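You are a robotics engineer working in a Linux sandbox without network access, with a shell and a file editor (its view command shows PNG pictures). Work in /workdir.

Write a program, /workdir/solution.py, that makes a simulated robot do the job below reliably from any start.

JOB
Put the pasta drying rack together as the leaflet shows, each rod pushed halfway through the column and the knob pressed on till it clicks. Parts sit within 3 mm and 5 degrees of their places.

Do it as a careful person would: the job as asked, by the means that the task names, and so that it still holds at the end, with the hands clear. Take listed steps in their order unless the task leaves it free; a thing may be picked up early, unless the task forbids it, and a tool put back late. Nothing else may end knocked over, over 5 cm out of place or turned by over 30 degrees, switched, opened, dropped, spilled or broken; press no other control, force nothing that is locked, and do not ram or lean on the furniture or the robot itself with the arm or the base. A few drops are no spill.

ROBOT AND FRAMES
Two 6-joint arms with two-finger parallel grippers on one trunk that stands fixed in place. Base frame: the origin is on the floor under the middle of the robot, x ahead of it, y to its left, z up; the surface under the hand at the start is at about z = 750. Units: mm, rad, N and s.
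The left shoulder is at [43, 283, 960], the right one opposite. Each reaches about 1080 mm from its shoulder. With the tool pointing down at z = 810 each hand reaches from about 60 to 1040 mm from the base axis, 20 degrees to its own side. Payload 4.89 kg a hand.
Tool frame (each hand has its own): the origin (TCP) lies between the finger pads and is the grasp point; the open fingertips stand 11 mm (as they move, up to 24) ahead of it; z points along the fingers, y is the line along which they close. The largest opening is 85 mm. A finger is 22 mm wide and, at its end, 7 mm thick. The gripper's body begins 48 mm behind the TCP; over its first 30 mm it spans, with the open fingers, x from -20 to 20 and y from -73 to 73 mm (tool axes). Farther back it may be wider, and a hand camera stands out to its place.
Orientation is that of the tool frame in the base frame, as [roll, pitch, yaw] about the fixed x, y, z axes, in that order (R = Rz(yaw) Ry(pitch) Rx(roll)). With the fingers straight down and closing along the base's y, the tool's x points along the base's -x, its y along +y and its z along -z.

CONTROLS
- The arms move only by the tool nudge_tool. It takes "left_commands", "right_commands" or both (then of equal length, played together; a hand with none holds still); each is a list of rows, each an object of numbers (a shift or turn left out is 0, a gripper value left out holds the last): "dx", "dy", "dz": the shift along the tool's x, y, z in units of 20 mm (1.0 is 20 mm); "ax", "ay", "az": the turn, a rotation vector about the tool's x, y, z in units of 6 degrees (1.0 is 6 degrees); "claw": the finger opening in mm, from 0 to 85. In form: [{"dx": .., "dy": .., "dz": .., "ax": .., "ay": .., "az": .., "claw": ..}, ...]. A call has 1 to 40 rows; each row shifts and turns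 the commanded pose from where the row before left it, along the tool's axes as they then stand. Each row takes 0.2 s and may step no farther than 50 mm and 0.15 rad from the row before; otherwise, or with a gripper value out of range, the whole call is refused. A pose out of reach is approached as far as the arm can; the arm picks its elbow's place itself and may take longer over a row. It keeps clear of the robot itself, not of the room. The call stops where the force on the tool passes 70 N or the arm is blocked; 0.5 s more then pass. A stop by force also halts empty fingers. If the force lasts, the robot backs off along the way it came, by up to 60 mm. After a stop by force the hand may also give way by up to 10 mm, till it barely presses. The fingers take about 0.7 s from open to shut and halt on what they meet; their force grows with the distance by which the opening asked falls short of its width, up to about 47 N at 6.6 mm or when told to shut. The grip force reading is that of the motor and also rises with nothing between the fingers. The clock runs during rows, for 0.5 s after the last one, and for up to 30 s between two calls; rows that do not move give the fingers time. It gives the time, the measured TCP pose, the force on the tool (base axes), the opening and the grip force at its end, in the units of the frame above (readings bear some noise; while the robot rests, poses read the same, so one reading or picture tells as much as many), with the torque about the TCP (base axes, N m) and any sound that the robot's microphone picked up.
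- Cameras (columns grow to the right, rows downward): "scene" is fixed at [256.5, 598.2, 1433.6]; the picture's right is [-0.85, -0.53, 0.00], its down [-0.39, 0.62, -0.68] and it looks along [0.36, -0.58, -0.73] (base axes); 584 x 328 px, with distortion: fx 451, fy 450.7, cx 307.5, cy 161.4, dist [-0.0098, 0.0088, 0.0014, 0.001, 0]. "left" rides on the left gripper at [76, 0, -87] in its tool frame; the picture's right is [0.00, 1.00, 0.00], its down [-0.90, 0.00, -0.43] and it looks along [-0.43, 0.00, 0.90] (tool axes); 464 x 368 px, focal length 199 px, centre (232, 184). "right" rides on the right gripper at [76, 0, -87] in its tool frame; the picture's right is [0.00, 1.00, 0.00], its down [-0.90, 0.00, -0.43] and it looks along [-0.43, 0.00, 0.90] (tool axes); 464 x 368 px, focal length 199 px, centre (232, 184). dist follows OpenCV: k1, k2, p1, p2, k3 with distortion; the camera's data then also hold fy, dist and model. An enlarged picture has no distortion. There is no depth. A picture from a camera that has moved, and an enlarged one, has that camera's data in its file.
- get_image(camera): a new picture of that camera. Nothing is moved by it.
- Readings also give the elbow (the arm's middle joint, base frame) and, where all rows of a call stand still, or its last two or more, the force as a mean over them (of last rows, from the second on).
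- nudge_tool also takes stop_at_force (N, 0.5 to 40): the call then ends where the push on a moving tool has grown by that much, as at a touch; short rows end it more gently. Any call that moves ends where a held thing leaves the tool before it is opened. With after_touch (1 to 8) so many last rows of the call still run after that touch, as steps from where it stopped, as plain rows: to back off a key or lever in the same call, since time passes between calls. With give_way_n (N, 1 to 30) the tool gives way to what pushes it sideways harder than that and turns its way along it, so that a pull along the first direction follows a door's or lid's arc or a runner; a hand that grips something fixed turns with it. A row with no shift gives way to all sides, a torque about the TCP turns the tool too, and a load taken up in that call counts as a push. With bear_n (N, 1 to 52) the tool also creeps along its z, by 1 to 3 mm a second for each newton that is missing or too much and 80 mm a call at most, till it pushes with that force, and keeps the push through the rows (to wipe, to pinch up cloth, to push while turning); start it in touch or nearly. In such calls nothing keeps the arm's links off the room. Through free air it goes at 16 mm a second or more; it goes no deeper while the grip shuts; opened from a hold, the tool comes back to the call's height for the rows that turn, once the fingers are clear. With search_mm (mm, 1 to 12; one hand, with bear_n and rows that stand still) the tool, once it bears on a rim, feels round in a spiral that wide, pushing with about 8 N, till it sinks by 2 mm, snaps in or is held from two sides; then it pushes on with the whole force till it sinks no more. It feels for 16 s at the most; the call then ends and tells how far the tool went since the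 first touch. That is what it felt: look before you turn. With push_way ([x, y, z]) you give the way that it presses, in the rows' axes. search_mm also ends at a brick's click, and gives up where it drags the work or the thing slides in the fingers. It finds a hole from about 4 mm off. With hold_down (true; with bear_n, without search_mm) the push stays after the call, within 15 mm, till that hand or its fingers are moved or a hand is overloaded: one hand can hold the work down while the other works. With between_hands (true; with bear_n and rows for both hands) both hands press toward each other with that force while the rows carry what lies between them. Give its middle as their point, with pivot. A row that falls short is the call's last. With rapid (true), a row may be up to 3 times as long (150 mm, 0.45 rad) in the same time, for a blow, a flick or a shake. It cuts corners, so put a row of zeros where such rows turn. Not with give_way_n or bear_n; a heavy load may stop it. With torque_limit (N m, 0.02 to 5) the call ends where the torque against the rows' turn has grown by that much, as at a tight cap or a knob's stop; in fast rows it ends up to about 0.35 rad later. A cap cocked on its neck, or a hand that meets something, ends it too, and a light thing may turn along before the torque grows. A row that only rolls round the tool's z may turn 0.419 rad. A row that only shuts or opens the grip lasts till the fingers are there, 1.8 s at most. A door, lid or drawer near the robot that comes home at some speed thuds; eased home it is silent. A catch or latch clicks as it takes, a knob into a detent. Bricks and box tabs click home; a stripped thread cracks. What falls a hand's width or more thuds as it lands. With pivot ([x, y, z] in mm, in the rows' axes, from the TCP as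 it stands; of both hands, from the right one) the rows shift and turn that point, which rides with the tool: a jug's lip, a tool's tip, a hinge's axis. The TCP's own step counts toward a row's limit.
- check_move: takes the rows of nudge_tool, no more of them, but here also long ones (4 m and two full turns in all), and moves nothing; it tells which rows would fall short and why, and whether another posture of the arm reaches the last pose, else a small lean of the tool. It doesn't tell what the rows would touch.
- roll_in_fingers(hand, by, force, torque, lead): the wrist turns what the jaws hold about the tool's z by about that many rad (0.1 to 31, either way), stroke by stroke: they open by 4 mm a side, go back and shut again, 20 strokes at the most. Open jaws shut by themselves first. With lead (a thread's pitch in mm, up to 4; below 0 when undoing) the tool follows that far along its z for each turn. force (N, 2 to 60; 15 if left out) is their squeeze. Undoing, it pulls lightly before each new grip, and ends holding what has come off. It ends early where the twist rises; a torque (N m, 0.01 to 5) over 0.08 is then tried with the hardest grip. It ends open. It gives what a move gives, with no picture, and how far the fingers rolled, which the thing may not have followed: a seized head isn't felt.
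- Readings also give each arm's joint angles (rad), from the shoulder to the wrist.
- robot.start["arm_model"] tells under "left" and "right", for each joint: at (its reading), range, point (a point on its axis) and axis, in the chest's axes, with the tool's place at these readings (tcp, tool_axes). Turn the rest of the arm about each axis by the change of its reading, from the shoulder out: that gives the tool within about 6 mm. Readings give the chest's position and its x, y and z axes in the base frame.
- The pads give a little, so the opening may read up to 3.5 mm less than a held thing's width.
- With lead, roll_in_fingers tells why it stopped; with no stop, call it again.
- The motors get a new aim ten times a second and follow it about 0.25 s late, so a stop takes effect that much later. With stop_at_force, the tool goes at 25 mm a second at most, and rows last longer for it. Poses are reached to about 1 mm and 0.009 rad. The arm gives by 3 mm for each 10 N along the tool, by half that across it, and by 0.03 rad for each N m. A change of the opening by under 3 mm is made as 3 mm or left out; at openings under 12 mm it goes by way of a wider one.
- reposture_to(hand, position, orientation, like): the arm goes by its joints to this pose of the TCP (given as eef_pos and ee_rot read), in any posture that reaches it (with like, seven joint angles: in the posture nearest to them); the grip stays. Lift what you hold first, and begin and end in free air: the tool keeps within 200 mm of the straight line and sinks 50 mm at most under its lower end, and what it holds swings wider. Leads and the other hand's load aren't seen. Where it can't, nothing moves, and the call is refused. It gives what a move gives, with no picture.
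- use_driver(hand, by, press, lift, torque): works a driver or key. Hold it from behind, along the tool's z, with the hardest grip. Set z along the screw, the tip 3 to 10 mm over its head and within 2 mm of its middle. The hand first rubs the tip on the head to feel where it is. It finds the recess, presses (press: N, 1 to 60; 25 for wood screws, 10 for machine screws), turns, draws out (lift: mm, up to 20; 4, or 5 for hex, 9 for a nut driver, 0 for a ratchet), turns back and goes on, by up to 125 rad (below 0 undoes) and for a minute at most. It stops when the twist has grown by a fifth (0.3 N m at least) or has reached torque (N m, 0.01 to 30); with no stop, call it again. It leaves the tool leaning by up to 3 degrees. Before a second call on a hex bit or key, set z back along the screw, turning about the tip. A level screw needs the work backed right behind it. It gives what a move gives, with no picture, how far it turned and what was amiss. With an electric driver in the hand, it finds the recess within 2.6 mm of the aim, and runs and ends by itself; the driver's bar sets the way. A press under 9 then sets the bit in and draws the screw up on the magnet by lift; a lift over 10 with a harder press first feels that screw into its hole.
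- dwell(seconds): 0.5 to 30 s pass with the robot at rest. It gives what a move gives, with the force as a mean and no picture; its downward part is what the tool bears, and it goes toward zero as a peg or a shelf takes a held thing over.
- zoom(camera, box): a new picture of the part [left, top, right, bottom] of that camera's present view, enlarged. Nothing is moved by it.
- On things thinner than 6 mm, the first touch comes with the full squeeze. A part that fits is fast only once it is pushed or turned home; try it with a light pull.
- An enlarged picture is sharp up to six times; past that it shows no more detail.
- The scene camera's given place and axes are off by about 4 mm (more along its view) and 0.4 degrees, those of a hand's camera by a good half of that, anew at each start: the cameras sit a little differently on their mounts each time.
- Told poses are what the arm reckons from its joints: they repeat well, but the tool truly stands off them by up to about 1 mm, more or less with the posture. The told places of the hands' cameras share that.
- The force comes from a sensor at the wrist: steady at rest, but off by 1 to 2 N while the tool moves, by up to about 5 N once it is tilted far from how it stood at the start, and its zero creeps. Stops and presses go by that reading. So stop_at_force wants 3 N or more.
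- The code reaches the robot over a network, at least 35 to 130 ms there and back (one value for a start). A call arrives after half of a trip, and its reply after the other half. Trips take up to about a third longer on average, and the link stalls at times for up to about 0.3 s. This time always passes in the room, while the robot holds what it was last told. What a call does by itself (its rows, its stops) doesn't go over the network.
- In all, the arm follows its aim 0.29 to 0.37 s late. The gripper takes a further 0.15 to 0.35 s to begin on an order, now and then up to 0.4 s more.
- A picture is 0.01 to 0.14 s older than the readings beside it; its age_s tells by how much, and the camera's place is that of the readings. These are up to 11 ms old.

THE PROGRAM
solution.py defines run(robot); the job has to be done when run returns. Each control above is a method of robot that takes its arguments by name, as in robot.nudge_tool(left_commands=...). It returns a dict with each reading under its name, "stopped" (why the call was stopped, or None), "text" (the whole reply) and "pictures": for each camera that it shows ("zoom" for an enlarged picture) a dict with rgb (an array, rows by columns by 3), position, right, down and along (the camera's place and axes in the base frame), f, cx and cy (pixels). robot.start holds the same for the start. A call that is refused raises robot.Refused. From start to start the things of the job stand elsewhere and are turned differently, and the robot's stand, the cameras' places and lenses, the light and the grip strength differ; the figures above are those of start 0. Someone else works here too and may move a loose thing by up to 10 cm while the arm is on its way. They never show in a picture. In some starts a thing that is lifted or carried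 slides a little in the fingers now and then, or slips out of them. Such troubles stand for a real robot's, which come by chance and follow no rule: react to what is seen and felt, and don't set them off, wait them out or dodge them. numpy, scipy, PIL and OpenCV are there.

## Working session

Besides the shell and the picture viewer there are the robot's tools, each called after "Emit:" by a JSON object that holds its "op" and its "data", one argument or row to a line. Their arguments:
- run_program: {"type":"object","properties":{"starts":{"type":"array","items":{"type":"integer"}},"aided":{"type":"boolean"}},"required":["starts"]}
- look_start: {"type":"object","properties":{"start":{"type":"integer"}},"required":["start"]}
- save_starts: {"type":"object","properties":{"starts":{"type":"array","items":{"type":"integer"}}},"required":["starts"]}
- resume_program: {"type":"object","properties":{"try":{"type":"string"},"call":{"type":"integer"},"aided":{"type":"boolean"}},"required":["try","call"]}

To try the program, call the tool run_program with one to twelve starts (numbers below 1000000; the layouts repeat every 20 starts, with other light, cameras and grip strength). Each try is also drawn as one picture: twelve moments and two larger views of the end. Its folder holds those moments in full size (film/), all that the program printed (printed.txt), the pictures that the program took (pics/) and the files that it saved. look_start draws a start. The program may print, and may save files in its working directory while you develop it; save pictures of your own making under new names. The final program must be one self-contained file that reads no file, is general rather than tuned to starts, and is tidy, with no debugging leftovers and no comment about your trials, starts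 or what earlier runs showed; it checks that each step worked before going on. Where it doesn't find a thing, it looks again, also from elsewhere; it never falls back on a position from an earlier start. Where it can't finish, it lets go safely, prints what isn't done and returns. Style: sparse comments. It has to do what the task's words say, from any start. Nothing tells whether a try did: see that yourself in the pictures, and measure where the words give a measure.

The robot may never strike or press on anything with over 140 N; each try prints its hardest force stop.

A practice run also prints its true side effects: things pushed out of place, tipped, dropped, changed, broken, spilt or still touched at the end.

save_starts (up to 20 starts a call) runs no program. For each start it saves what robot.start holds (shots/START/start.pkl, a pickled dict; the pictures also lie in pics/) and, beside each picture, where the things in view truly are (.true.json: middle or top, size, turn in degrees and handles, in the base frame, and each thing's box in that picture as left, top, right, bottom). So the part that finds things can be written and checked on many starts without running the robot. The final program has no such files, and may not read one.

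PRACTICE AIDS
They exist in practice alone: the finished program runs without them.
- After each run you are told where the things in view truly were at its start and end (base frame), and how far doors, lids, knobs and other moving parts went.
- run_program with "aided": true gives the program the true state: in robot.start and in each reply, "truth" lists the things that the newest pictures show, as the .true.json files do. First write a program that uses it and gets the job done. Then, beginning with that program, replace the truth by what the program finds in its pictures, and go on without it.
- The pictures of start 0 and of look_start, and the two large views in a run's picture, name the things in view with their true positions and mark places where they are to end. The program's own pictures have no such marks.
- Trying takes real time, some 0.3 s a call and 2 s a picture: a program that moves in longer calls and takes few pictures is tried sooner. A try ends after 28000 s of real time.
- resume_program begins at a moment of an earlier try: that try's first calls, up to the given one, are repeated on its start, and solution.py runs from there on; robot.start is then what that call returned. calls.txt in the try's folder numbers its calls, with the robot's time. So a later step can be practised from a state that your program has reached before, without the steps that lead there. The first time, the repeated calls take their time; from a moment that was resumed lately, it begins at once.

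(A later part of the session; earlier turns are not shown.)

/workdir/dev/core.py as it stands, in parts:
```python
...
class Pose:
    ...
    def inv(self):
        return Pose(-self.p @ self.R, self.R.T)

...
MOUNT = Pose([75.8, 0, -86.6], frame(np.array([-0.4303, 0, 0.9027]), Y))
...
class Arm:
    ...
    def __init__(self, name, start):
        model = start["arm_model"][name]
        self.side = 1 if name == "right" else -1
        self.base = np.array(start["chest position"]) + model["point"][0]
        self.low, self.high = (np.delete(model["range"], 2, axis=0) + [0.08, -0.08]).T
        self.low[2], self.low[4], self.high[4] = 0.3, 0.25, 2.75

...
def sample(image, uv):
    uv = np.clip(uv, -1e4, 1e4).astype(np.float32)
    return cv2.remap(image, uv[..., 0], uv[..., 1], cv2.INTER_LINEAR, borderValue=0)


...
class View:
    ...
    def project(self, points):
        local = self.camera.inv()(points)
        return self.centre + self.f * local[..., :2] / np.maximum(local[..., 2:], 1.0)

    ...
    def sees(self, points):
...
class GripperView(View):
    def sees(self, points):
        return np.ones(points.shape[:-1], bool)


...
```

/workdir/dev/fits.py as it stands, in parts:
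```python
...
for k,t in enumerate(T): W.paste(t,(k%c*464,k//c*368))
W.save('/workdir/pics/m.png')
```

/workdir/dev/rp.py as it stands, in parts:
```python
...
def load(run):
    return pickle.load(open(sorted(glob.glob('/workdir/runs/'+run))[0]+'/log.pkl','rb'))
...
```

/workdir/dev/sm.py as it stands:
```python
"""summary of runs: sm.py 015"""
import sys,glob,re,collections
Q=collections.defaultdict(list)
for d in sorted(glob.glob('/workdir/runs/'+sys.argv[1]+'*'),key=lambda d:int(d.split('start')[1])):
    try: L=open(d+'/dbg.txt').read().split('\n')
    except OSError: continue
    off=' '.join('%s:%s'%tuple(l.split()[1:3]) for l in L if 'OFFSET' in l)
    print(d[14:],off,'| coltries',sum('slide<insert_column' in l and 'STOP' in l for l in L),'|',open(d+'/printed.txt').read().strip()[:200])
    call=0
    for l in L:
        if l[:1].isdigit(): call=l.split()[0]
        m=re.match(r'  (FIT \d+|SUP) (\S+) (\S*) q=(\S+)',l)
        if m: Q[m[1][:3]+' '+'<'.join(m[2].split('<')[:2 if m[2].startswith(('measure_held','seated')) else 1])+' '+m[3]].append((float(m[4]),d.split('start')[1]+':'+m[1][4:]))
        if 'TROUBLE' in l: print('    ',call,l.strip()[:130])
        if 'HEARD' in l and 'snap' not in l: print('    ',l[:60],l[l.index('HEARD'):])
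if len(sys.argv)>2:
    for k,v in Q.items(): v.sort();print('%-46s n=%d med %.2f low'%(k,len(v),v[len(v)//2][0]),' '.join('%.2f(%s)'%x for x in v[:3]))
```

```bash
cd /workdir/dev && python3 sm.py 015; ls /workdir/runs/015_start59; cat /workdir/runs/015_start59/dbg.txt | grep -v truth | sed -e 's/<run//g' -e 's/  */ /g' | cut -c1-170 | tail -90
```

```text
015_start41 1:1.4 2:-1.3 3:-1.0 4:-1.4 5:-1.0 | coltries 1 | Not done: rod 6, the knob, the last check of the rods (the rod is not in the fingers).
     191 t=419 R travel<insert_rod<thread_rod n=35 [354.2, 122.6, HEARD thud, thud
     191 TROUBLE ('the rod is not in the fingers',) check_grip<travel<insert_rod
     192 t=421 R claw<back_out<attempt n=3 [354.1, 122.9, 1106.9] HEARD thud
     219 TROUBLE ('the rod is not in the fingers',) check_grip<take<fetch_rod
     250 TROUBLE ('the rod does not lie still',) take<fetch_rod<insert_rod
     271 TROUBLE ('the rod is not in the fingers',) check_grip<take<fetch_rod
     291 TROUBLE ('the rod is not in the fingers',) check_grip<take<fetch_rod
     315 TROUBLE ('the rod is not in the fingers',) check_grip<take<fetch_rod
015_start42 1:0.7 2:0.3 3:-1.3 4:-0.8 5:-0.2 6:-1.4 | coltries 1 | 
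015_start43 1:0.8 2:0.3 3:1.7 3:-0.0 4:-0.2 5:1.1 6:-0.7 | coltries 1 | 
015_start45 1:2.6 1:-0.0 2:1.0 3:1.8 3:-0.5 4:0.8 | coltries 1 | Not done: rod 5, rod 6, the knob, the last check of the rods (the fingers met something beside the rod).
     82 TROUBLE ('the right arm did not get through',) travel<peer<send_to_look
     93 TROUBLE ('the hole is not where it should be',) insert_rod<thread_rod<attempt
     98 TROUBLE ('the left arm did not get through',) travel<steady<with_pinch
     228 TROUBLE ('the rod does not slide through',) insert_rod<thread_rod<attempt
     242 TROUBLE ('the rod does not slide through',) insert_rod<thread_rod<attempt
     245 TROUBLE ('the rod is not in the fingers',) check_grip<travel<set_down
     257 TROUBLE ('the fingers met something beside the rod',) take<fetch_rod<insert_rod
     272 TROUBLE ('the fingers met something beside the rod',) take<fetch_rod<insert_rod
     283 TROUBLE ('the fingers met something beside the rod',) take<fetch_rod<insert_rod
015_start47 1:0.4 2:0.8 3:-0.9 4:-0.0 5:0.3 6:-0.9 | coltries 7 | 
     90 TROUBLE ('the knob is not in the fingers',) check_grip<travel<set_down
015_start50 1:0.8 2:-0.6 3:-3.7 3:0.5 4:-1.6 4:-0.4 5:0.7 6:-0.6 | coltries 1 | 
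     233 TROUBLE ('the rod does not slide through',) insert_rod<thread_rod<attempt
     247 TROUBLE ('the rod does not slide through',) insert_rod<thread_rod<attempt
015_start58  | coltries 1 | Not done: the column, readying the knob, rod 1, rod 2, rod 3, rod 4, rod 5, rod 6, the knob, the last check of the rods (the column is nowhere to be seen).
     36 TROUBLE ('the column is not in its place',) inspect<stand_column<attempt
     55 TROUBLE ('no free way for the left arm',) route<travel<peer
     59 TROUBLE ('the column is nowhere to be seen',) locate<insert_column<stand_column
     96 TROUBLE ('the foot is nowhere to be seen',) locate<find_rack<attempt
     119 TROUBLE ('the column is nowhere to be seen',) locate<insert_column<stand_column
     155 TROUBLE ('the foot is nowhere to be seen',) locate<find_rack<attempt
     202 TROUBLE ('the column is nowhere to be seen',) locate<insert_column<stand_column
015_start59 1:1.0 2:1.4 3:0.9 4:0.3 5:-0.3 6:-1.7 6:0.5 | coltries 2 | Not done: the knob, the last check of the rods (there is no room to grasp the knob).
     70 TROUBLE ('the knob is not in the fingers',) check_grip<travel<set_down
     315 t=695 L travel<mount_knob<fit_knob n=31 [643.7, 150.6, 1 HEARD thud
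     315 TROUBLE ('the knob is not in the fingers',) check_grip<travel<mount_knob
     336 TROUBLE ('there is no room to grasp the knob',) cheapest<knob_grasp<take
     345 TROUBLE ('there is no room to grasp the knob',) cheapest<knob_grasp<take
     348 TROUBLE ('there is no room to look from',) cheapest<peer<study_knob
     358 TROUBLE ('there is no room to grasp the knob',) cheapest<knob_grasp<take
     364 TROUBLE ('there is no room to grasp the knob',) cheapest<knob_grasp<take
calls.txt
dbg.txt
film
film.png
fit001.jpg
fit002.jpg
fit003.jpg
fit004.jpg
fit005.jpg
fit006.jpg
fit007.jpg
fit008.jpg
fit009.jpg
fit010.jpg
fit011.jpg
fit012.jpg
fit013.jpg
fit014.jpg
fit015.jpg
fit016.jpg
fit017.jpg
fit018.jpg
fit019.jpg
fit020.jpg
fit021.jpg
fit022.jpg
fit023.jpg
fit024.jpg
fit025.jpg
fit026.jpg
fit027.jpg
fit028.jpg
fit029.jpg
fit030.jpg
fit031.jpg
fit032.jpg
fit033.jpg
fit034.jpg
fit035.jpg
fit036.jpg
fit037.jpg
fit038.jpg
fit039.jpg
fit040.jpg
fit041.jpg
fit042.jpg
fit043.jpg
fit044.jpg
fit045.jpg
fit046.jpg
fit047.jpg
fit048.jpg
fit049.jpg
fit050.jpg
fit051.jpg
fit052.jpg
fit053.jpg
fit054.jpg
fit055.jpg
fit056.jpg
fit057.jpg
fit058.jpg
fit059.jpg
fit060.jpg
fit061.jpg
fit062.jpg
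fit063.jpg
fit064.jpg
fit065.jpg
fit066.jpg
fit067.jpg
fit068.jpg
fit069.jpg
fit070.jpg
fit071.jpg
fit072.jpg
fit073.jpg
fit074.jpg
fit075.jpg
fit076.jpg
fit077.jpg
fit078.jpg
fit079.jpg
fit080.jpg
fit081.jpg
fit082.jpg
log.pkl
pics
printed.txt
solution.py
272 t=603 R slide<insert_rod<thread_rod n=15 [589.7, -194.6, 1025.7] F [1.4, 1.0, 0.7] w 9.7 
273 t=607 R slide<insert_rod<thread_rod n=15 [577.0, -136.4, 1026.3] F [1.2, 0.3, -0.3] w 9.7 
274 t=609 R claw<release<insert_rod n=3 [577.0, -136.4, 1026.3] F [1.7, 0.4, 0.0] w 28.3 
275 t=611 R slide<release<insert_rod n=8 [583.2, -165.6, 1078.1] F [1.4, 0.7, 0.4] w 28.3 
276 t=615 R travel<peer<inspect n=14 [381.1, -119.4, 1164.8] F [-0.2, 0.3, 0.8] w 28.3 
277 t=617 R claw<peer<inspect n=3 [381.1, -119.3, 1164.8] F [0.1, 0.4, 0.7] w 85.1 
 FIT 69 rod_offset<inspect<centre_rod column q=0.61 d [ 0.1 0.4 -0.6 0.1 -0.7 0. ] at [559.1 -72.1 773.4] z [0.009, 0.007, 1.0]
 FIT 70 rod_offset<inspect<centre_rod r q=0.90 d [ 0.2 -0. 0. 0.4 0.7 0. ] at [ 561.7 -72.4 1013.6] z [-0.228, 0.974, 0.008]
 OFFSET 6 -1.7 inspect<centre_rod<thread_rod
279 t=619 L claw<unsteady<steady n=3 [567.6, -63.8, 1045.0] F [-0.5, 0.1, 0.1] w 50.0 
280 t=622 L slide<unsteady<steady n=8 [591.0, -37.5, 1095.0] F [-1.2, -0.8, -0.8] w 50.0 
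281 t=625 L travel<steady<with_pinch n=14 [550.4, -29.0, 1094.8] F [-1.1, -3.0, -0.6] w 50.0 
 FIT 71 steady<with_pinch<shift_rod column q=0.57 d [-1.2 -0.1 -0.3 0. 0. 0. ] at [562.2 -69.4 773.7] z [-0.0, -0.0, 1.0]
283 t=627 L slide<steady<with_pinch n=5 [554.4, -46.9, 1067.1] F [-1.1, -1.7, -0.5] w 50.0 
284 t=630 L slide<steady<with_pinch n=8 [560.0, -62.0, 1044.1] F [-1.5, -2.6, -0.5] w 50.0 
285 t=631 L claw<steady<with_pinch n=3 [560.0, -61.9, 1044.3] F [-1.4, -2.8, -0.4] w 33.6 
286 t=633 R claw<shift_rod<centre_rod n=3 [381.1, -119.3, 1164.8] F [0.2, 0.3, 0.8] w 27.9 
287 t=637 R travel<shift_rod<centre_rod n=13 [588.0, -187.9, 1087.3] F [0.1, -0.1, 1.2] w 27.9 
 FIT 72 shift_rod<centre_rod<thread_rod r q=0.98 d [ 0.5 0.9 0. -0.3 -0.1 0. ] at [ 562.5 -71.5 1014.5] z [-0.217, 0.976, -0.002]
289 t=639 R slide<shift_rod<centre_rod n=5 [588.2, -188.1, 1057.4] F [0.5, -0.7, 1.3] w 27.9 
290 t=641 R slide<shift_rod<centre_rod n=9 [588.3, -188.0, 1027.0] F [0.3, -0.9, 1.1] w 27.9 
291 t=643 R claw<shift_rod<centre_rod n=3 [588.3, -187.9, 1027.0] F [0.6, -1.0, 1.3] w 9.7 
292 t=645 R slide<shift_rod<centre_rod n=3 [588.4, -187.1, 1027.2] F [0.0, -0.7, 1.3] w 9.7 
293 t=646 R slide<bring<shift_rod n=3 [587.9, -185.8, 1027.1] F [0.4, -0.7, 1.2] w 9.7 
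294 t=648 R claw<release<shift_rod n=3 [587.9, -185.8, 1027.2] F [0.6, -0.6, 1.4] w 27.9 
295 t=650 R slide<release<shift_rod n=7 [587.9, -185.8, 1086.8] F [0.0, 0.1, 0.5] w 27.9 
296 t=653 R travel<peer<inspect n=13 [381.2, -119.4, 1164.6] F [-0.9, 0.5, 0.9] w 27.9 
297 t=656 R claw<peer<inspect n=3 [381.2, -119.9, 1164.8] F [-0.7, 0.7, 1.1] w 84.7 
 FIT 73 rod_offset<inspect<centre_rod column q=0.61 d [-1.4 0.5 -0.6 -0. -0.3 0. ] at [561.4 -70.3 773.4] z [0.005, 0.002, 1.0]
 FIT 74 rod_offset<inspect<centre_rod r q=0.93 d [-0.3 -0.2 0. 0.4 0.2 -0. ] at [ 562.4 -69.4 1013.1] z [-0.228, 0.974, 0.004]
 OFFSET 6 0.5 inspect<centre_rod<thread_rod
299 t=658 L claw<unsteady<mount_knob n=3 [559.9, -61.9, 1044.3] F [-1.4, -1.7, -0.5] w 50.4 
300 t=660 L slide<unsteady<mount_knob n=8 [550.5, -29.1, 1095.3] F [-1.3, -2.9, -0.8] w 50.4 
301 t=665 R travel<park<mount_knob n=21 [480.5, -429.9, 1080.6] F [0.3, 0.6, 0.9] w 84.7 
302 t=670 L travel<peer<send_to_look n=18 [539.5, 407.2, 1097.7] F [-0.5, -0.3, 0.1] w 50.4 
303 t=672 L claw<peer<send_to_look n=3 [539.5, 407.2, 1097.7] F [-0.5, -0.2, 0.1] w 85.1 
306 t=675 L travel<peer<study_knob n=13 [544.6, 518.4, 891.1] F [-1.2, -2.5, -0.3] w 85.1 
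 FIT 75 study_knob<locate<ready_knob knob q=0.99 d [-0. -0.5 -0.5 -0. 0. -0. ] at [499.2 450.3 769.7] z [0.0, 0.0, 1.0]
308 t=678 L claw<take<mount_knob n=3 [544.7, 518.4, 891.1] F [-1.3, -2.5, -0.1] w 50.4 
309 t=682 L travel<take<mount_knob n=13 [499.5, 450.5, 839.0] F [-1.6, 0.1, 0.6] w 50.4 
 FIT 76 take<mount_knob<fit_knob knob q=0.98 d [ 0.3 0.4 0.6 0. -0. 0. ] at [499.7 450.2 770.3] z [-0.0, 0.0, 1.0]
 SUP take<mount_knob<fit_knob knob q=1.00
311 t=684 L slide<take<mount_knob n=4 [499.4, 451.0, 818.9] F [-1.2, -0.5, -0.9] w 50.4 
312 t=686 L slide<take<mount_knob n=10 [500.9, 450.0, 779.3] F [-0.6, 0.5, -0.3] w 50.4 
313 t=688 L claw<take<mount_knob n=3 [501.0, 450.1, 779.4] F [-1.0, 0.6, 2.3] w 31.5 
314 t=691 L slide<take<mount_knob n=9 [500.1, 449.7, 834.2] F [-1.4, -0.6, -0.3] w 31.5 
315 t=695 L travel<mount_knob<fit_knob n=31 [643.7, 150.6, 1010.6] F [-0.9, -0.5, 0.3] w 8.0 STOP stopped in row 17 (left hand): the held thing left the tool; the command
 TROUBLE ('the knob is not in the fingers',) check_grip<travel<mount_knob
316 t=697 L claw<back_out<attempt n=3 [643.6, 150.5, 1010.5] F [-0.8, -0.5, 0.0] w 27.9 
317 t=706 L slide<back_out<attempt n=40 [567.5, 308.8, 920.4] F [-1.3, -0.2, -0.7] w 27.9 
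318 t=714 L slide<back_out<attempt n=38 [499.1, 449.9, 839.5] F [-1.2, -1.0, 0.3] w 27.9 
319 t=716 R travel<park<mount_knob n=6 [480.5, -429.9, 1080.6] F [0.4, 0.0, 1.2] w 84.7 
320 t=721 L travel<peer<send_to_look n=20 [687.3, 107.4, 1096.7] F [-1.6, 0.5, 0.2] w 27.9 
321 t=723 L claw<peer<send_to_look n=3 [687.3, 107.5, 1096.7] F [-1.6, 0.6, 0.5] w 85.1 
323 t=728 L travel<peer<send_to_look n=19 [761.3, 322.9, 1096.4] F [-1.0, -0.7, 0.5] w 85.1 
325 t=731 L travel<peer<send_to_look n=13 [720.1, 60.4, 1096.9] F [-0.9, 0.4, -0.1] w 85.1 
327 t=735 L travel<peer<send_to_look n=15 [521.5, 322.3, 1096.2] F [-1.1, -0.3, -0.2] w 85.1 
329 t=739 L travel<peer<send_to_look n=15 [539.4, 0.0, 1096.8] F [-1.1, 0.7, 0.0] w 85.1 
331 t=745 L travel<peer<send_to_look n=22 [762.0, 518.5, 1096.5] F [-1.0, 0.7, -0.1] w 85.1 
333 t=751 L travel<peer<send_to_look n=26 [660.8, -169.5, 1077.7] F [-0.3, -2.1, -1.0] w 85.1 
336 t=759 L travel<peer<study_knob n=32 [741.3, -143.4, 894.9] F [-1.1, -2.4, 0.1] w 85.1 
 FIT 77 study_knob<locate<ready_knob knob q=0.91 d [-0.8 1. 1.7 0. -0. 0.1] at [ 719.1 -218.4 767.6] z [-0.0, -0.0, 1.0]
 TROUBLE ('there is no room to grasp the knob',) cheapest<knob_grasp<take
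338 t=761 R travel<park<attempt n=6 [480.5, -429.9, 1080.6] F [0.5, -0.6, 0.6] w 84.7 
339 t=766 L travel<peer<send_to_look n=17 [604.6, 1.5, 1092.1] F [-0.9, -0.5, -0.3] w 85.1 
 FIT 78 study_foot<locate<find_rack foot q=0.99 d [-1.8 -0.3 0. 0. -0. 0.2] at [561.8 -68.5 774. ] z [0.0, 0.0, 1.0]
341 t=768 R travel<park<mount_knob n=6 [480.5, -429.9, 1080.6] F [-0.1, -0.2, 1.3] w 84.7 
342 t=773 L travel<peer<send_to_look n=19 [599.7, -183.0, 1078.2] F [-1.2, -1.3, -0.1] w 85.1 
345 t=781 L travel<peer<study_knob n=32 [766.4, -110.4, 859.4] F [-1.1, -2.1, -0.1] w 85.1 
 FIT 79 study_knob<locate<ready_knob knob q=0.93 d [-0.2 -0. -0.1 0. -0. -0. ] at [ 718.3 -216.6 771.4] z [-0.0, -0.0, 1.0]
 TROUBLE ('there is no room to grasp the knob',) cheapest<knob_grasp<take
347 t=783 R travel<park<mount_knob n=6 [480.5, -429.9, 1080.6] F [0.1, -0.2, 1.3] w 84.7 
348 t=786 L travel<peer<send_to_look n=11 [765.2, -1.7, 1017.2] F [-1.1, -2.0, -0.5] w 85.1 
 TROUBLE ('there is no room to look from',) cheapest<peer<study_knob
351 t=789 R travel<park<attempt n=6 [480.5, -429.9, 1080.6] F [0.1, -0.1, 1.3] w 84.7 
352 t=793 L travel<peer<send_to_look n=15 [562.3, -9.3, 1096.0] F [-1.0, -0.7, 0.4] w 85.1 
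 FIT 80 study_foot<locate<find_rack foot q=0.91 d [ 1.2 -0.4 0. 0. 0. 0.1] at [561.9 -70.5 774. ] z [0.0, 0.0, 1.0]
354 t=795 R travel<park<mount_knob n=6 [480.5, -429.8, 1080.6] F [0.3, -0.2, 1.3] w 84.7 
355 t=798 L travel<peer<send_to_look n=10 [608.9, -157.6, 1077.0] F [-1.5, -1.9, -0.3] w 85.1 
358 t=804 L travel<peer<study_knob n=25 [719.6, -186.4, 912.9] F [-1.3, -1.4, 0.4] w 85.1 
 FIT 81 study_knob<locate<ready_knob knob q=0.95 d [-0.5 0.7 1.1 -0. -0. -0.2] at [ 719.2 -218.1 767.5] z [-0.0, 0.0, 1.0]
 TROUBLE ('there is no room to grasp the knob',) cheapest<knob_grasp<take
360 t=807 R travel<park<mount_knob n=6 [480.5, -429.9, 1080.6] F [0.2, 0.2, 1.2] w 84.7 
361 t=812 L travel<peer<send_to_look n=20 [600.3, -182.7, 1077.4] F [-2.0, -2.2, 0.3] w 85.1 
364 t=818 L travel<peer<study_knob n=26 [779.6, -140.6, 879.9] F [-1.2, -1.9, -0.1] w 85.1 
 FIT 82 study_knob<locate<ready_knob knob q=0.92 d [-0.2 -0.5 -0.9 -0. -0. 0.1] at [ 718.4 -216.4 771.5] z [-0.0, 0.0, 1.0]
 TROUBLE ('there is no room to grasp the knob',) cheapest<knob_grasp<take
366 t=825 L travel<park<withdraw n=26 [479.5, 429.2, 1078.9] F [-0.5, -0.3, -0.9] w 85.1 
367 t=827 R travel<park<withdraw n=6 [480.5, -429.8, 1080.6] F [0.3, 0.0, 1.1] w 84.7 
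cpu 35 calls 367 pics 107
```

View /workdir/runs/015_start41/film.png

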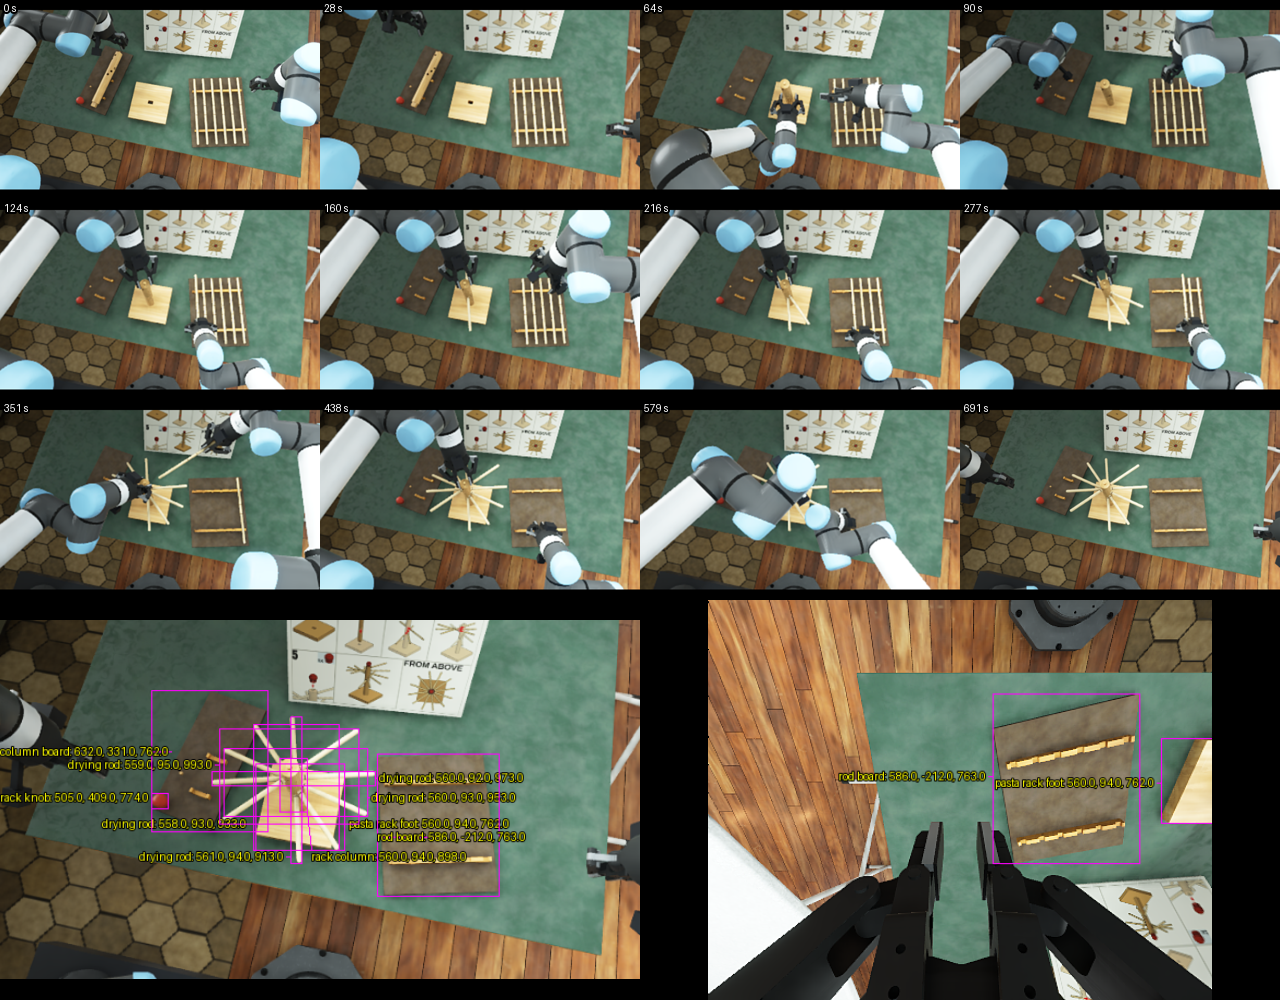

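```bash
cd /workdir/dev && grep -v truth /workdir/runs/015_start41/dbg.txt | sed -e 's/<run//g' -e 's/  */ /g' | cut -c1-170 | awk '/^17[0-9] /{p=1} p' | head -75; grep -l "left the tool" /workdir/runs/*/dbg.txt; ls /workdir/runs
```

```text
170 t=371 R slide<release<insert_rod n=7 [619.3, 14.5, 1055.2] F [-0.1, 2.5, -0.1] w 27.9 
171 t=374 R travel<peer<inspect n=12 [461.7, -40.5, 1164.6] F [0.1, 1.6, -0.6] w 27.9 
172 t=376 R claw<peer<inspect n=3 [461.8, -40.5, 1164.6] F [0.2, 1.2, -0.6] w 85.3 
 FIT 48 rod_offset<inspect<centre_rod column q=0.64 d [ 1.1 0.3 0.5 -0. 0.1 0.1] at [560.5 93.1 774.5] z [0.0, -0.001, 1.0]
 FIT 49 rod_offset<inspect<centre_rod r q=0.93 d [ 0.3 -0. 0. -0.4 0.3 0. ] at [560.5 92.8 994.8] z [-0.716, 0.698, 0.007]
 OFFSET 5 -1.0 inspect<centre_rod<thread_rod
174 t=380 R travel<peer<send_to_look n=14 [600.3, -211.5, 1095.7] F [-0.7, 0.3, -0.7] w 85.3 
 FIT 50 study_rod<locate<fetch_rod rod q=0.99 d [-0. 0.2 -0.5 0.5 -0. -0. ] at [ 608.4 -309.2 775. ] z [0.974, 0.225, -0.0]
177 t=383 R claw<take<fetch_rod n=3 [600.3, -211.5, 1095.7] F [-0.8, 0.5, -1.0] w 27.9 
178 t=387 R travel<take<fetch_rod n=18 [514.5, -331.5, 837.7] F [0.1, -0.6, -0.8] w 27.9 
 FIT 51 take<fetch_rod<insert_rod rod q=0.98 d [-0.3 0.2 0. 0. -0.1 -0. ] at [ 608.1 -309.1 775.1] z [0.974, 0.225, 0.002]
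 SUP take<fetch_rod<insert_rod rod q=0.95
180 t=389 R slide<take<fetch_rod n=4 [523.8, -329.6, 820.1] F [-0.9, -0.3, -0.8] w 27.9 
181 t=392 R slide<take<fetch_rod n=10 [543.1, -324.6, 785.9] F [-0.4, -0.9, -0.3] w 27.9 
182 t=394 R claw<take<fetch_rod n=3 [543.1, -324.5, 785.8] F [-0.8, -0.9, -0.7] w 9.5 
183 t=397 R slide<take<fetch_rod n=9 [543.1, -324.1, 841.0] F [-0.6, -0.9, -1.1] w 9.5 
184 t=399 L claw<unsteady<steady n=3 [554.4, 97.5, 1043.2] F [-1.6, 0.8, 0.8] w 49.6 
185 t=401 L slide<unsteady<steady n=7 [523.1, 114.5, 1092.6] F [-1.2, 0.4, -0.2] w 49.6 
186 t=406 L travel<steady<with_pinch n=24 [596.1, 115.3, 1092.2] F [0.3, -0.6, 0.1] w 49.6 
 FIT 52 steady<with_pinch<insert_rod column q=0.73 d [ 0.1 -1.3 0. -0. -0. -0.1] at [559. 93.7 774. ] z [0.0, 0.0, 1.0]
188 t=408 L slide<steady<with_pinch n=5 [579.4, 105.8, 1066.1] F [1.0, -0.9, 0.1] w 49.6 
189 t=411 L slide<steady<with_pinch n=8 [565.5, 97.0, 1044.7] F [0.5, -1.1, 0.3] w 49.6 
190 t=413 L claw<steady<with_pinch n=3 [565.6, 97.2, 1044.8] F [0.7, -1.1, 0.0] w 33.7 
191 t=419 R travel<insert_rod<thread_rod n=35 [354.2, 122.6, 1107.3] F [0.0, -1.1, -0.9] w 0.0 STOP stopped in row 28 (right hand): the held thing left the tool; the comm
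 TROUBLE ('the rod is not in the fingers',) check_grip<travel<insert_rod
192 t=421 R claw<back_out<attempt n=3 [354.1, 122.9, 1106.9] F [-0.1, -0.9, -0.6] w 20.1 HEARD thud
193 t=430 R slide<back_out<attempt n=40 [421.8, -38.3, 1012.1] F [-0.3, -0.1, -0.9] w 20.1 
194 t=438 R slide<back_out<attempt n=40 [488.3, -200.6, 915.8] F [-0.8, -0.1, -0.5] w 20.1 
195 t=446 R slide<back_out<attempt n=33 [539.4, -326.3, 842.8] F [-1.2, -0.1, -0.9] w 20.1 
196 t=448 L claw<unsteady<back_out n=3 [565.6, 97.1, 1044.8] F [0.3, -0.6, -0.1] w 50.7 
197 t=450 L slide<unsteady<back_out n=7 [596.0, 114.8, 1092.6] F [0.2, -1.0, -0.2] w 50.7 
198 t=455 R travel<peer<send_to_look n=21 [397.4, 79.2, 1094.9] F [-0.8, 1.1, -0.7] w 20.1 
199 t=457 R claw<peer<send_to_look n=3 [397.5, 79.1, 1094.9] F [-0.7, 1.2, -0.8] w 85.3 
201 t=462 R travel<peer<send_to_look n=18 [456.1, -276.6, 1095.7] F [-0.6, 1.1, -0.1] w 85.3 
 FIT 53 study_rod<locate<fetch_rod rod q=0.33 d [12.8 0.8 -5.5 0.5 0. 0. ] at [ 507.2 -272.7 787.8] z [-0.225, 0.974, 0.0]
204 t=466 R travel<peer<send_to_look n=14 [687.1, -113.6, 1096.0] F [-1.6, 1.4, -0.3] w 85.3 
 FIT 54 study_rod<locate<fetch_rod rod q=0.59 d [13. 1. 33.4 -0. 0. -0. ] at [ 664.1 -145. 788. ] z [-0.225, 0.974, 0.0]
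207 t=471 R travel<peer<send_to_look n=12 [628.8, -218.9, 1095.5] F [-1.0, 0.9, -0.1] w 85.3 
 FIT 55 study_rod<locate<fetch_rod rod q=0.71 d [12.3 0.2 32.4 -0.1 -0. 0. ] at [ 664. -149.8 787.3] z [-0.224, 0.975, -0.0]
210 t=473 R claw<take<fetch_rod n=3 [628.8, -218.8, 1095.5] F [-0.9, 0.7, -0.2] w 27.9 
211 t=482 R travel<take<fetch_rod n=40 [687.2, -248.4, 860.6] F [-0.5, 2.7, 0.3] w 27.9 
 FIT 56 take<fetch_rod<insert_rod rod q=0.39 d [ 4.6 0.2 -2.1 0. 8.1 -0. ] at [ 663.7 -149.2 775.1] z [-0.221, 0.965, -0.141]
 SUP take<fetch_rod<insert_rod rod q=0.38
213 t=485 R travel<take<fetch_rod n=7 [683.8, -236.9, 860.6] F [-0.6, 1.6, -0.5] w 27.9 
 FIT 57 take<fetch_rod<insert_rod rod q=0.51 d [ 1.5 -0. 5.6 -0. -0.8 -0. ] at [ 663.3 -147.3 781.7] z [-0.222, 0.967, -0.127]
 SUP take<fetch_rod<insert_rod rod q=0.38
215 t=487 R travel<take<fetch_rod n=6 [683.3, -235.8, 866.0] F [-0.4, 2.0, -0.3] w 27.9 
 FIT 58 take<fetch_rod<insert_rod rod q=0.52 d [-0.7 0.3 -0.8 0. -0.8 0. ] at [ 663. -147.6 781.8] z [-0.222, 0.968, -0.113]
 SUP take<fetch_rod<insert_rod rod q=0.40
217 t=489 R slide<take<fetch_rod n=4 [682.4, -230.0, 846.6] F [-0.7, 1.8, -0.1] w 27.9 
218 t=492 R slide<take<fetch_rod n=10 [678.2, -214.8, 810.9] F [-0.9, 2.3, 0.1] w 27.9 
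219 t=493 R claw<take<fetch_rod n=3 [678.2, -214.9, 810.9] F [-0.8, 2.3, -0.2] w 0.0 
 TROUBLE ('the rod is not in the fingers',) check_grip<take<fetch_rod
220 t=495 R claw<back_out<attempt n=3 [678.2, -214.9, 810.9] F [-0.8, 1.8, -0.3] w 20.1 
221 t=499 R slide<back_out<attempt n=14 [684.0, -235.1, 865.3] F [-0.5, 1.9, -0.4] w 20.1 
222 t=504 R travel<park<attempt n=21 [480.6, -428.7, 1078.8] F [-1.0, 0.5, -1.3] w 20.1 
223 t=507 L travel<peer<send_to_look n=13 [518.3, 50.5, 1095.1] F [-0.4, 0.2, -0.3] w 50.7 
224 t=509 L claw<peer<send_to_look n=3 [518.2, 50.5, 1095.1] F [-0.5, 0.3, -0.3] w 85.3 
 FIT 59 study_foot<locate<find_rack foot q=0.96 d [ 0.7 1.9 0. -0. -0. 0. ] at [559.3 93. 774. ] z [-0.0, -0.0, 1.0]
226 t=514 R travel<peer<send_to_look n=19 [678.4, -154.5, 1095.1] F [-1.2, -0.2, -0.9] w 20.1 
227 t=517 R claw<peer<send_to_look n=3 [678.4, -154.6, 1095.1] F [-1.1, -0.2, -0.9] w 85.3 
 FIT 60 study_rod<locate<fetch_rod rod q=0.05 d [18.3 -0.4 -2.2 -0.5 -0. 0. ] at [ 674. -194.3 793.3] z [-0.226, 0.974, -0.0]
230 t=521 R travel<peer<send_to_look n=12 [533.3, -153.3, 1095.5] F [-1.0, 0.2, -1.0] w 85.3 
 FIT 61 study_rod<locate<fetch_rod rod q=0.32 d [12.2 0.1 22.7 -0. 0. -0. ] at [ 488.5 -191.1 787.2] z [-0.225, 0.974, 0.0]
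233 t=526 R travel<peer<send_to_look n=19 [762.6, -321.2, 1095.0] F [-1.6, 1.1, -0.5] w 85.3 
 FIT 62 study_rod<locate<fetch_rod rod q=0.50 d [24.3 1. 30. 0. -0. -0. ] at [ 668.1 -163.2 799.3] z [-0.226, 0.974, -0.0]
236 t=530 R travel<peer<send_to_look n=12 [673.8, -251.6, 1095.1] F [-1.3, 1.0, -0.2] w 85.3 
 FIT 63 study_rod<locate<fetch_rod rod q=0.54 d [ 18.2 -0.2 -17.1 0. 0. 0. ] at [ 682.6 -233.2 793.2] z [-0.225, 0.974, 0.0]
239 t=534 R travel<peer<send_to_look n=11 [519.2, -384.1, 1095.0] F [-1.2, 0.5, -0.5] w 85.3 
 FIT 64 study_rod<locate<fetch_rod rod q=0.24 d [16.9 -0.6 -9.2 -0.5 -0. 0. ] at [ 508.3 -278.1 791.9] z [-0.225, 0.974, -0.0]
242 t=538 R travel<peer<send_to_look n=12 [549.1, -310.5, 1094.9] F [-1.0, 1.4, -0.7] w 85.3 
 FIT 65 study_rod<locate<fetch_rod rod q=0.73 d [17.3 0.3 25.1 0. -0. -0. ] at [ 488.2 -192. 792.3] z [-0.225, 0.974, -0.0]
245 t=541 R claw<take<fetch_rod n=3 [549.0, -310.6, 1094.9] F [-1.0, 1.2, -0.7] w 27.9 
246 t=548 R travel<take<fetch_rod n=28 [510.9, -291.6, 865.3] F [-0.4, 2.1, 0.0] w 27.9 
 FIT 66 take<fetch_rod<insert_rod rod q=0.64 d [ 3.2 -1. 0.3 -0. 5.9 0.1] at [ 488.9 -191.3 785.2] z [-0.226, 0.969, -0.103]
/workdir/runs/015_start41/dbg.txt
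/workdir/runs/015_start45/dbg.txt
/workdir/runs/015_start47/dbg.txt
/workdir/runs/015_start59/dbg.txt
002_start0
003_start0
005_start0
006_start0
007_start0
008_start0
009_start0
010_start0
011_start0
012_start0
012_start10
012_start18
012_start7
013_start0
013_start16
014_start4
015_start41
015_start42
015_start43
015_start45
015_start47
015_start50
015_start58
015_start59
016_start45
```

```bash
cd /workdir/dev && cat mock.py p2.py; ls; python3 - <<'E'
import json,glob
for s in range(20):
    T={}
    for f in glob.glob(f'/workdir/shots/{s}/pics/*.true.json'):
        d=json.load(open(f))
        for t in (d if isinstance(d,list) else d.get('things',[])):
            if 'rod'==t['name'][-3:]: continue
            T[t['name']]=t
    print(s,[(n[-12:],[int(c) for c in t.get('centre',t.get('top'))[:2]],int(t['yaw'])) for n,t in sorted(T.items())])
print(T)
E
```

```text
"""kinematic mock: no physics, no pictures"""
import pickle,json,time,sys
exec(open('/workdir/dev/core.py').read())
np.set_printoptions(suppress=True,linewidth=190,precision=2)
def layout(s):
    th={}
    for ss in (s,s+20):
      for c in('scene','left','right'):
        for x in json.load(open(f'/workdir/shots/{ss}/pics/000_{c}.true.json'))['things']: th.setdefault(x['name'],{})[tuple(x['centre'])]=x
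    return {k:list(v.values()) for k,v in th.items()}
class Mock:
    class Refused(Exception): pass
    def __init__(s,n=0):
        s.start=pickle.load(open(f'/workdir/shots/{n}/start.pkl','rb'));s.l=dict(s.start);s.arms={h:Arm(h,s.start) for h in('left','right')};s.rows=0
    def nudge_tool(s,**k):
        h='left' if 'left_commands' in k else 'right';l=s.l=dict(s.l)
        P=Pose(l[h+'_eef_pos'],Rotation.from_euler('xyz',l[h+'_ee_rot']).as_matrix())
        assert 1<=len(k[h+'_commands'])<=40
        for r in k[h+'_commands']:
            v=np.array([r.get(n,0) for n in('dx','dy','dz','ax','ay','az')])*np.r_[20,20,20,rad([6,6,6])]
            assert norm(v[:3])<=50 and norm(v[3:])<=.15,v
            P=P.nudged(v);s.rows+=1
            if 'claw' in r: l[h+'_grip_width']=r['claw'] or s.width(h,P)
        l[h+'_eef_pos']=P.p;l[h+'_ee_rot']=Rotation.from_matrix(P.R).as_euler('xyz')
        q=s.arms[h].solve(P);assert q is not None,'unreachable';l[h+'_joint angles']=np.insert(q,2,0)
        return l
def leaflet_into(job,c,yaw):
    job.leaflet=Pose([*c[:2],TABLE],rot(Z*yaw))@Pose([-92,0,0])
    sheet = job.leaflet @ Pose(LEAFLET_SLOPE / 2, frame(LEAFLET_SLOPE, X))
    job.things["leaflet"] = Box(sheet, [6, LEAFLET_HALF + 6, norm(LEAFLET_SLOPE) / 2 + 3])
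    job.things["leaflet base"] = Box(job.leaflet @ Pose(97 * X), [100, LEAFLET_HALF + 6, 4])
from mock import *
from multiprocessing import Pool
def one(a):
    s,seed=a
    rg=np.random.default_rng(seed*100+s)
    L=layout(s);job=Job(Mock(s));f=L['pasta rack foot'][0];lf=L.get('pasta rack leaflet',[dict(centre=[f['centre'][0]+260,f['centre'][1]],yaw=-90)])[0]
    leaflet_into(job,lf['centre'],rad(lf['yaw']+90));job.standing=True
    R=frame(X,Z)@frame(np.sin(rad(30))*Z-np.cos(rad(30))*X,-Z);g=grasp_at(-60*X,R,10,15,12);h=job.right;h.part=ROD;h.held=g.inv()@Pose([0,0,0],frame(X,Z))
    c=np.array([*f['centre'][:2],774.]);yaw=rad(f['yaw'])+(seed%2)*np.pi/2
    if seed>1: c+=heading(rg.uniform(0,7))*rg.uniform(30,100);yaw+=rg.uniform(-1,1)
    o=''
    for k in range(6):
        job.threaded=k;job.place_rack(Pose(c,rot(Z*yaw)))
        try:
            t=time.process_time();hole,p=job.plan_threading(k);t=time.process_time()-t
            o+=' %4d%s'%(np.degrees(azimuth(-(job.rack@hole).z))%360,'*' if p is not job.left.pinch else ' ');job.left.pinch=p
        except Trouble: o+='  FAIL'
    return '%2d %d %s %s %.1fs'%(s,seed,c[:2].round(),o,t)
with Pool() as P:
    for r in P.map(one,[(s,e) for s in range(20) for e in range(6)]):
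        if 'FAIL' in r or r[3] in '0': print(r)
base0.py
build.sh
core.py
dbg.py
ed.py
fits.py
g10.py
g2.py
g3.py
g4.py
g5.py
g6.py
g7.py
g8.py
g9.py
geo.py
grip.pkl
lint.py
m0_head.py
m1_parts.py
m2_arm.py
m3_vision.py
m4_hand.py
m5_job.py
m5_old.txt
mock.py
mont.py
o1.py
o2.py
o3.py
o4.py
o5.py
o6.py
o7.py
o8.py
off.py
p1.py
p2.py
peek.py
rp.py
show.sh
sm.py
t1.py
t2.py
t3.py
tA.py
tH.py
0 [('column board', [599, 332], -86), ('ta rack foot', [634, 83], -14), ('rack leaflet', [901, -40], -87), ('rack column', [599, 316], -86), ('rack knob', [490, 252], 173), ('rod board', [577, -181], -89)]
1 [('column board', [632, 331], -100), ('ta rack foot', [560, 93], 91), ('rack leaflet', [930, -17], -85), ('rack column', [629, 314], -100), ('rack knob', [505, 409], -29), ('rod board', [586, -212], -77)]
2 [('column board', [639, 181], -102), ('ta rack foot', [698, -68], 58), ('rack column', [635, 165], -102), ('rack knob', [504, 252], 62), ('rod board', [626, -414], -88)]
3 [('column board', [529, 397], -96), ('ta rack foot', [469, 187], 79), ('rack leaflet', [871, 101], -91), ('rack column', [526, 380], -96), ('rack knob', [419, 450], 35), ('rod board', [555, -192], -103)]
4 [('column board', [599, 339], -85), ('ta rack foot', [564, 117], 155), ('rack leaflet', [914, 66], -90), ('rack column', [600, 322], -85), ('rack knob', [559, 389], 153), ('rod board', [627, -261], -88)]
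5 [('column board', [729, 279], -92), ('ta rack foot', [647, -9], -26), ('rack column', [728, 262], -92), ('rack knob', [645, 323], -117), ('rod board', [719, -310], -88)]
6 [('column board', [572, 274], -89), ('ta rack foot', [619, 27], -3), ('rack leaflet', [880, -86], -90), ('rack column', [572, 257], -89), ('rack knob', [489, 329], 59), ('rod board', [567, -254], -86)]
7 [('column board', [665, 414], -92), ('ta rack foot', [630, 119], -40), ('rack leaflet', [1028, 199], -85), ('rack column', [664, 397], -92), ('rack knob', [553, 280], -175), ('rod board', [698, -189], -97)]
8 [('column board', [743, 287], -79), ('ta rack foot', [713, 31], 136), ('rack column', [746, 271], -79), ('rack knob', [754, 329], -161), ('rod board', [740, -287], -82)]
9 [('column board', [681, 234], -87), ('ta rack foot', [699, -40], -70), ('rack column', [681, 217], -87), ('rack knob', [648, 279], 32), ('rod board', [703, -380], -89)]
10 [('column board', [651, 332], -84), ('ta rack foot', [721, 63], -107), ('rack leaflet', [977, 24], -91), ('rack column', [652, 315], -84), ('rack knob', [607, 157], 179), ('rod board', [609, -230], -89)]
11 [('column board', [737, 324], -86), ('ta rack foot', [736, -15], -148), ('rack column', [737, 307], -86), ('rack knob', [630, 201], 140), ('rod board', [743, -331], -85)]
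12 [('column board', [611, 180], -109), ('ta rack foot', [668, -69], -21), ('rack leaflet', [911, -48], -89), ('rack column', [606, 164], -109), ('rack knob', [486, 270], -27), ('rod board', [577, -338], -93)]
13 [('column board', [597, 291], -91), ('ta rack foot', [566, 71], 143), ('rack leaflet', [897, 27], -87), ('rack column', [597, 274], -91), ('rack knob', [574, 340], 27), ('rod board', [593, -217], -99)]
14 [('column board', [667, 242], -81), ('ta rack foot', [670, -44], 57), ('rack column', [669, 225], -81), ('rack knob', [557, 298], 129), ('rod board', [697, -361], -109)]
15 [('column board', [702, 277], -85), ('ta rack foot', [706, 33], -23), ('rack column', [703, 260], -85), ('rack knob', [578, 320], 91), ('rod board', [741, -265], -73)]
16 [('column board', [606, 267], -93), ('ta rack foot', [557, 10], 159), ('rack leaflet', [898, -57], -100), ('rack column', [605, 250], -93), ('rack knob', [453, 142], -83), ('rod board', [570, -375], -99)]
17 [('column board', [546, 275], -81), ('ta rack foot', [566, -33], -103), ('rack leaflet', [877, 45], -90), ('rack column', [548, 258], -81), ('rack knob', [600, 324], -46), ('rod board', [561, -332], -96)]
18 [('column board', [705, 351], -84), ('ta rack foot', [770, 118], -72), ('rack leaflet', [1001, 162], -90), ('rack column', [706, 334], -84), ('rack knob', [715, 426], -92), ('rod board', [717, -152], -91)]
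19 [('column board', [537, 177], -89), ('ta rack foot', [562, -71], 28), ('rack leaflet', [855, -150], -87), ('rack column', [537, 160], -89), ('rack knob', [463, 303], 153), ('rod board', [532, -397], -85)]
{'pasta rack foot': {'name': 'pasta rack foot', 'centre': [562.0, -71.0, 762.0], 'size': [170.0, 170.0, 24.0], 'yaw': 28.0, 'tilt': 0, 'foot_top_z': [750.0, 774.0], 'box': [131, 62, 253, 185]}, 'rack column': {'name': 'rack column', 'centre': [537.0, 160.0, 783.0], 'size': [34.0, 34.0, 289.0], 'yaw': -89.0, 'tilt': 90, 'foot_top_z': [763.0, 803.0], 'box': [299, 20, 345, 190]}, 'rack knob': {'name': 'rack knob', 'centre': [463.0, 303.0, 766.0], 'size': [32.0, 32.0, 33.0], 'yaw': 153.0, 'tilt': 180, 'foot_top_z': [750.0, 783.0], 'box': [392, 65, 420, 85]}, 'rod board': {'name': 'rod board', 'centre': [532.0, -397.0, 763.0], 'size': [250.0, 320.0, 26.0], 'yaw': -85.0, 'tilt': 0, 'foot_top_z': [750.0, 775.0], 'box': [0, 0, 117, 191]}, 'column board': {'name': 'column board', 'centre': [537.0, 177.0, 762.0], 'size': [150.0, 320.0, 25.0], 'yaw': -89.0, 'tilt': 0, 'foot_top_z': [750.0, 775.0], 'box': [276, 13, 386, 191]}, 'pasta rack leaflet': {'name': 'pasta rack leaflet', 'centre': [855.0, -150.0, 883.0], 'size': [420.0, 193.0, 265.0], 'yaw': -87.0, 'tilt': 0, 'foot_top_z': [750.0, 1015.0], 'box': [48, 208, 265, 368]}}
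```

```bash
cd /workdir/dev && cat > tb.py <<'E'
from mock import *
from PIL import Image
# top-down maps from the start pictures of all layouts
tiles=[]
for s in range(20):
    st=pickle.load(open(f'/workdir/shots/{s}/start.pkl','rb'))
    xs=np.arange(1300,200,-4);ys=np.arange(850,-850,-4)
    G=np.array([[(x,y,750.) for y in ys] for x in xs])
    out=np.zeros(G.shape,np.uint8)
    for c in ('scene','left','right'):
        p=st['pictures'][c]
        cam=Pose(p['position'],np.c_[p['right'],p['down'],p['along']])
        v=(GripperView if c=='scene' else View)(p,cam@MOUNT.inv(),MOUNT,85)
        uv=v.project(G);ok=((uv>1)&(uv<v.size-2)).all(-1)&v.sees(G)
        im=sample(v.rgb,uv)
        if c!='scene': ok&=im.max(2)>45
        out[ok]=im[ok]
    for x in (300,400,1100,1200): out[np.argmin(abs(xs-x)),::4]=(255,255,0)
    for y in (-600,0,600): out[::4,np.argmin(abs(ys-y))]=(255,255,0)
    cv2.putText(out,str(s),(5,20),0,.7,(255,0,255),2);tiles.append(out)
Image.fromarray(np.vstack([np.hstack(tiles[i:i+4]) for i in range(0,20,4)])).save('/workdir/pics/m.png')
E
python3 tb.py
```

```text
(no output)
```

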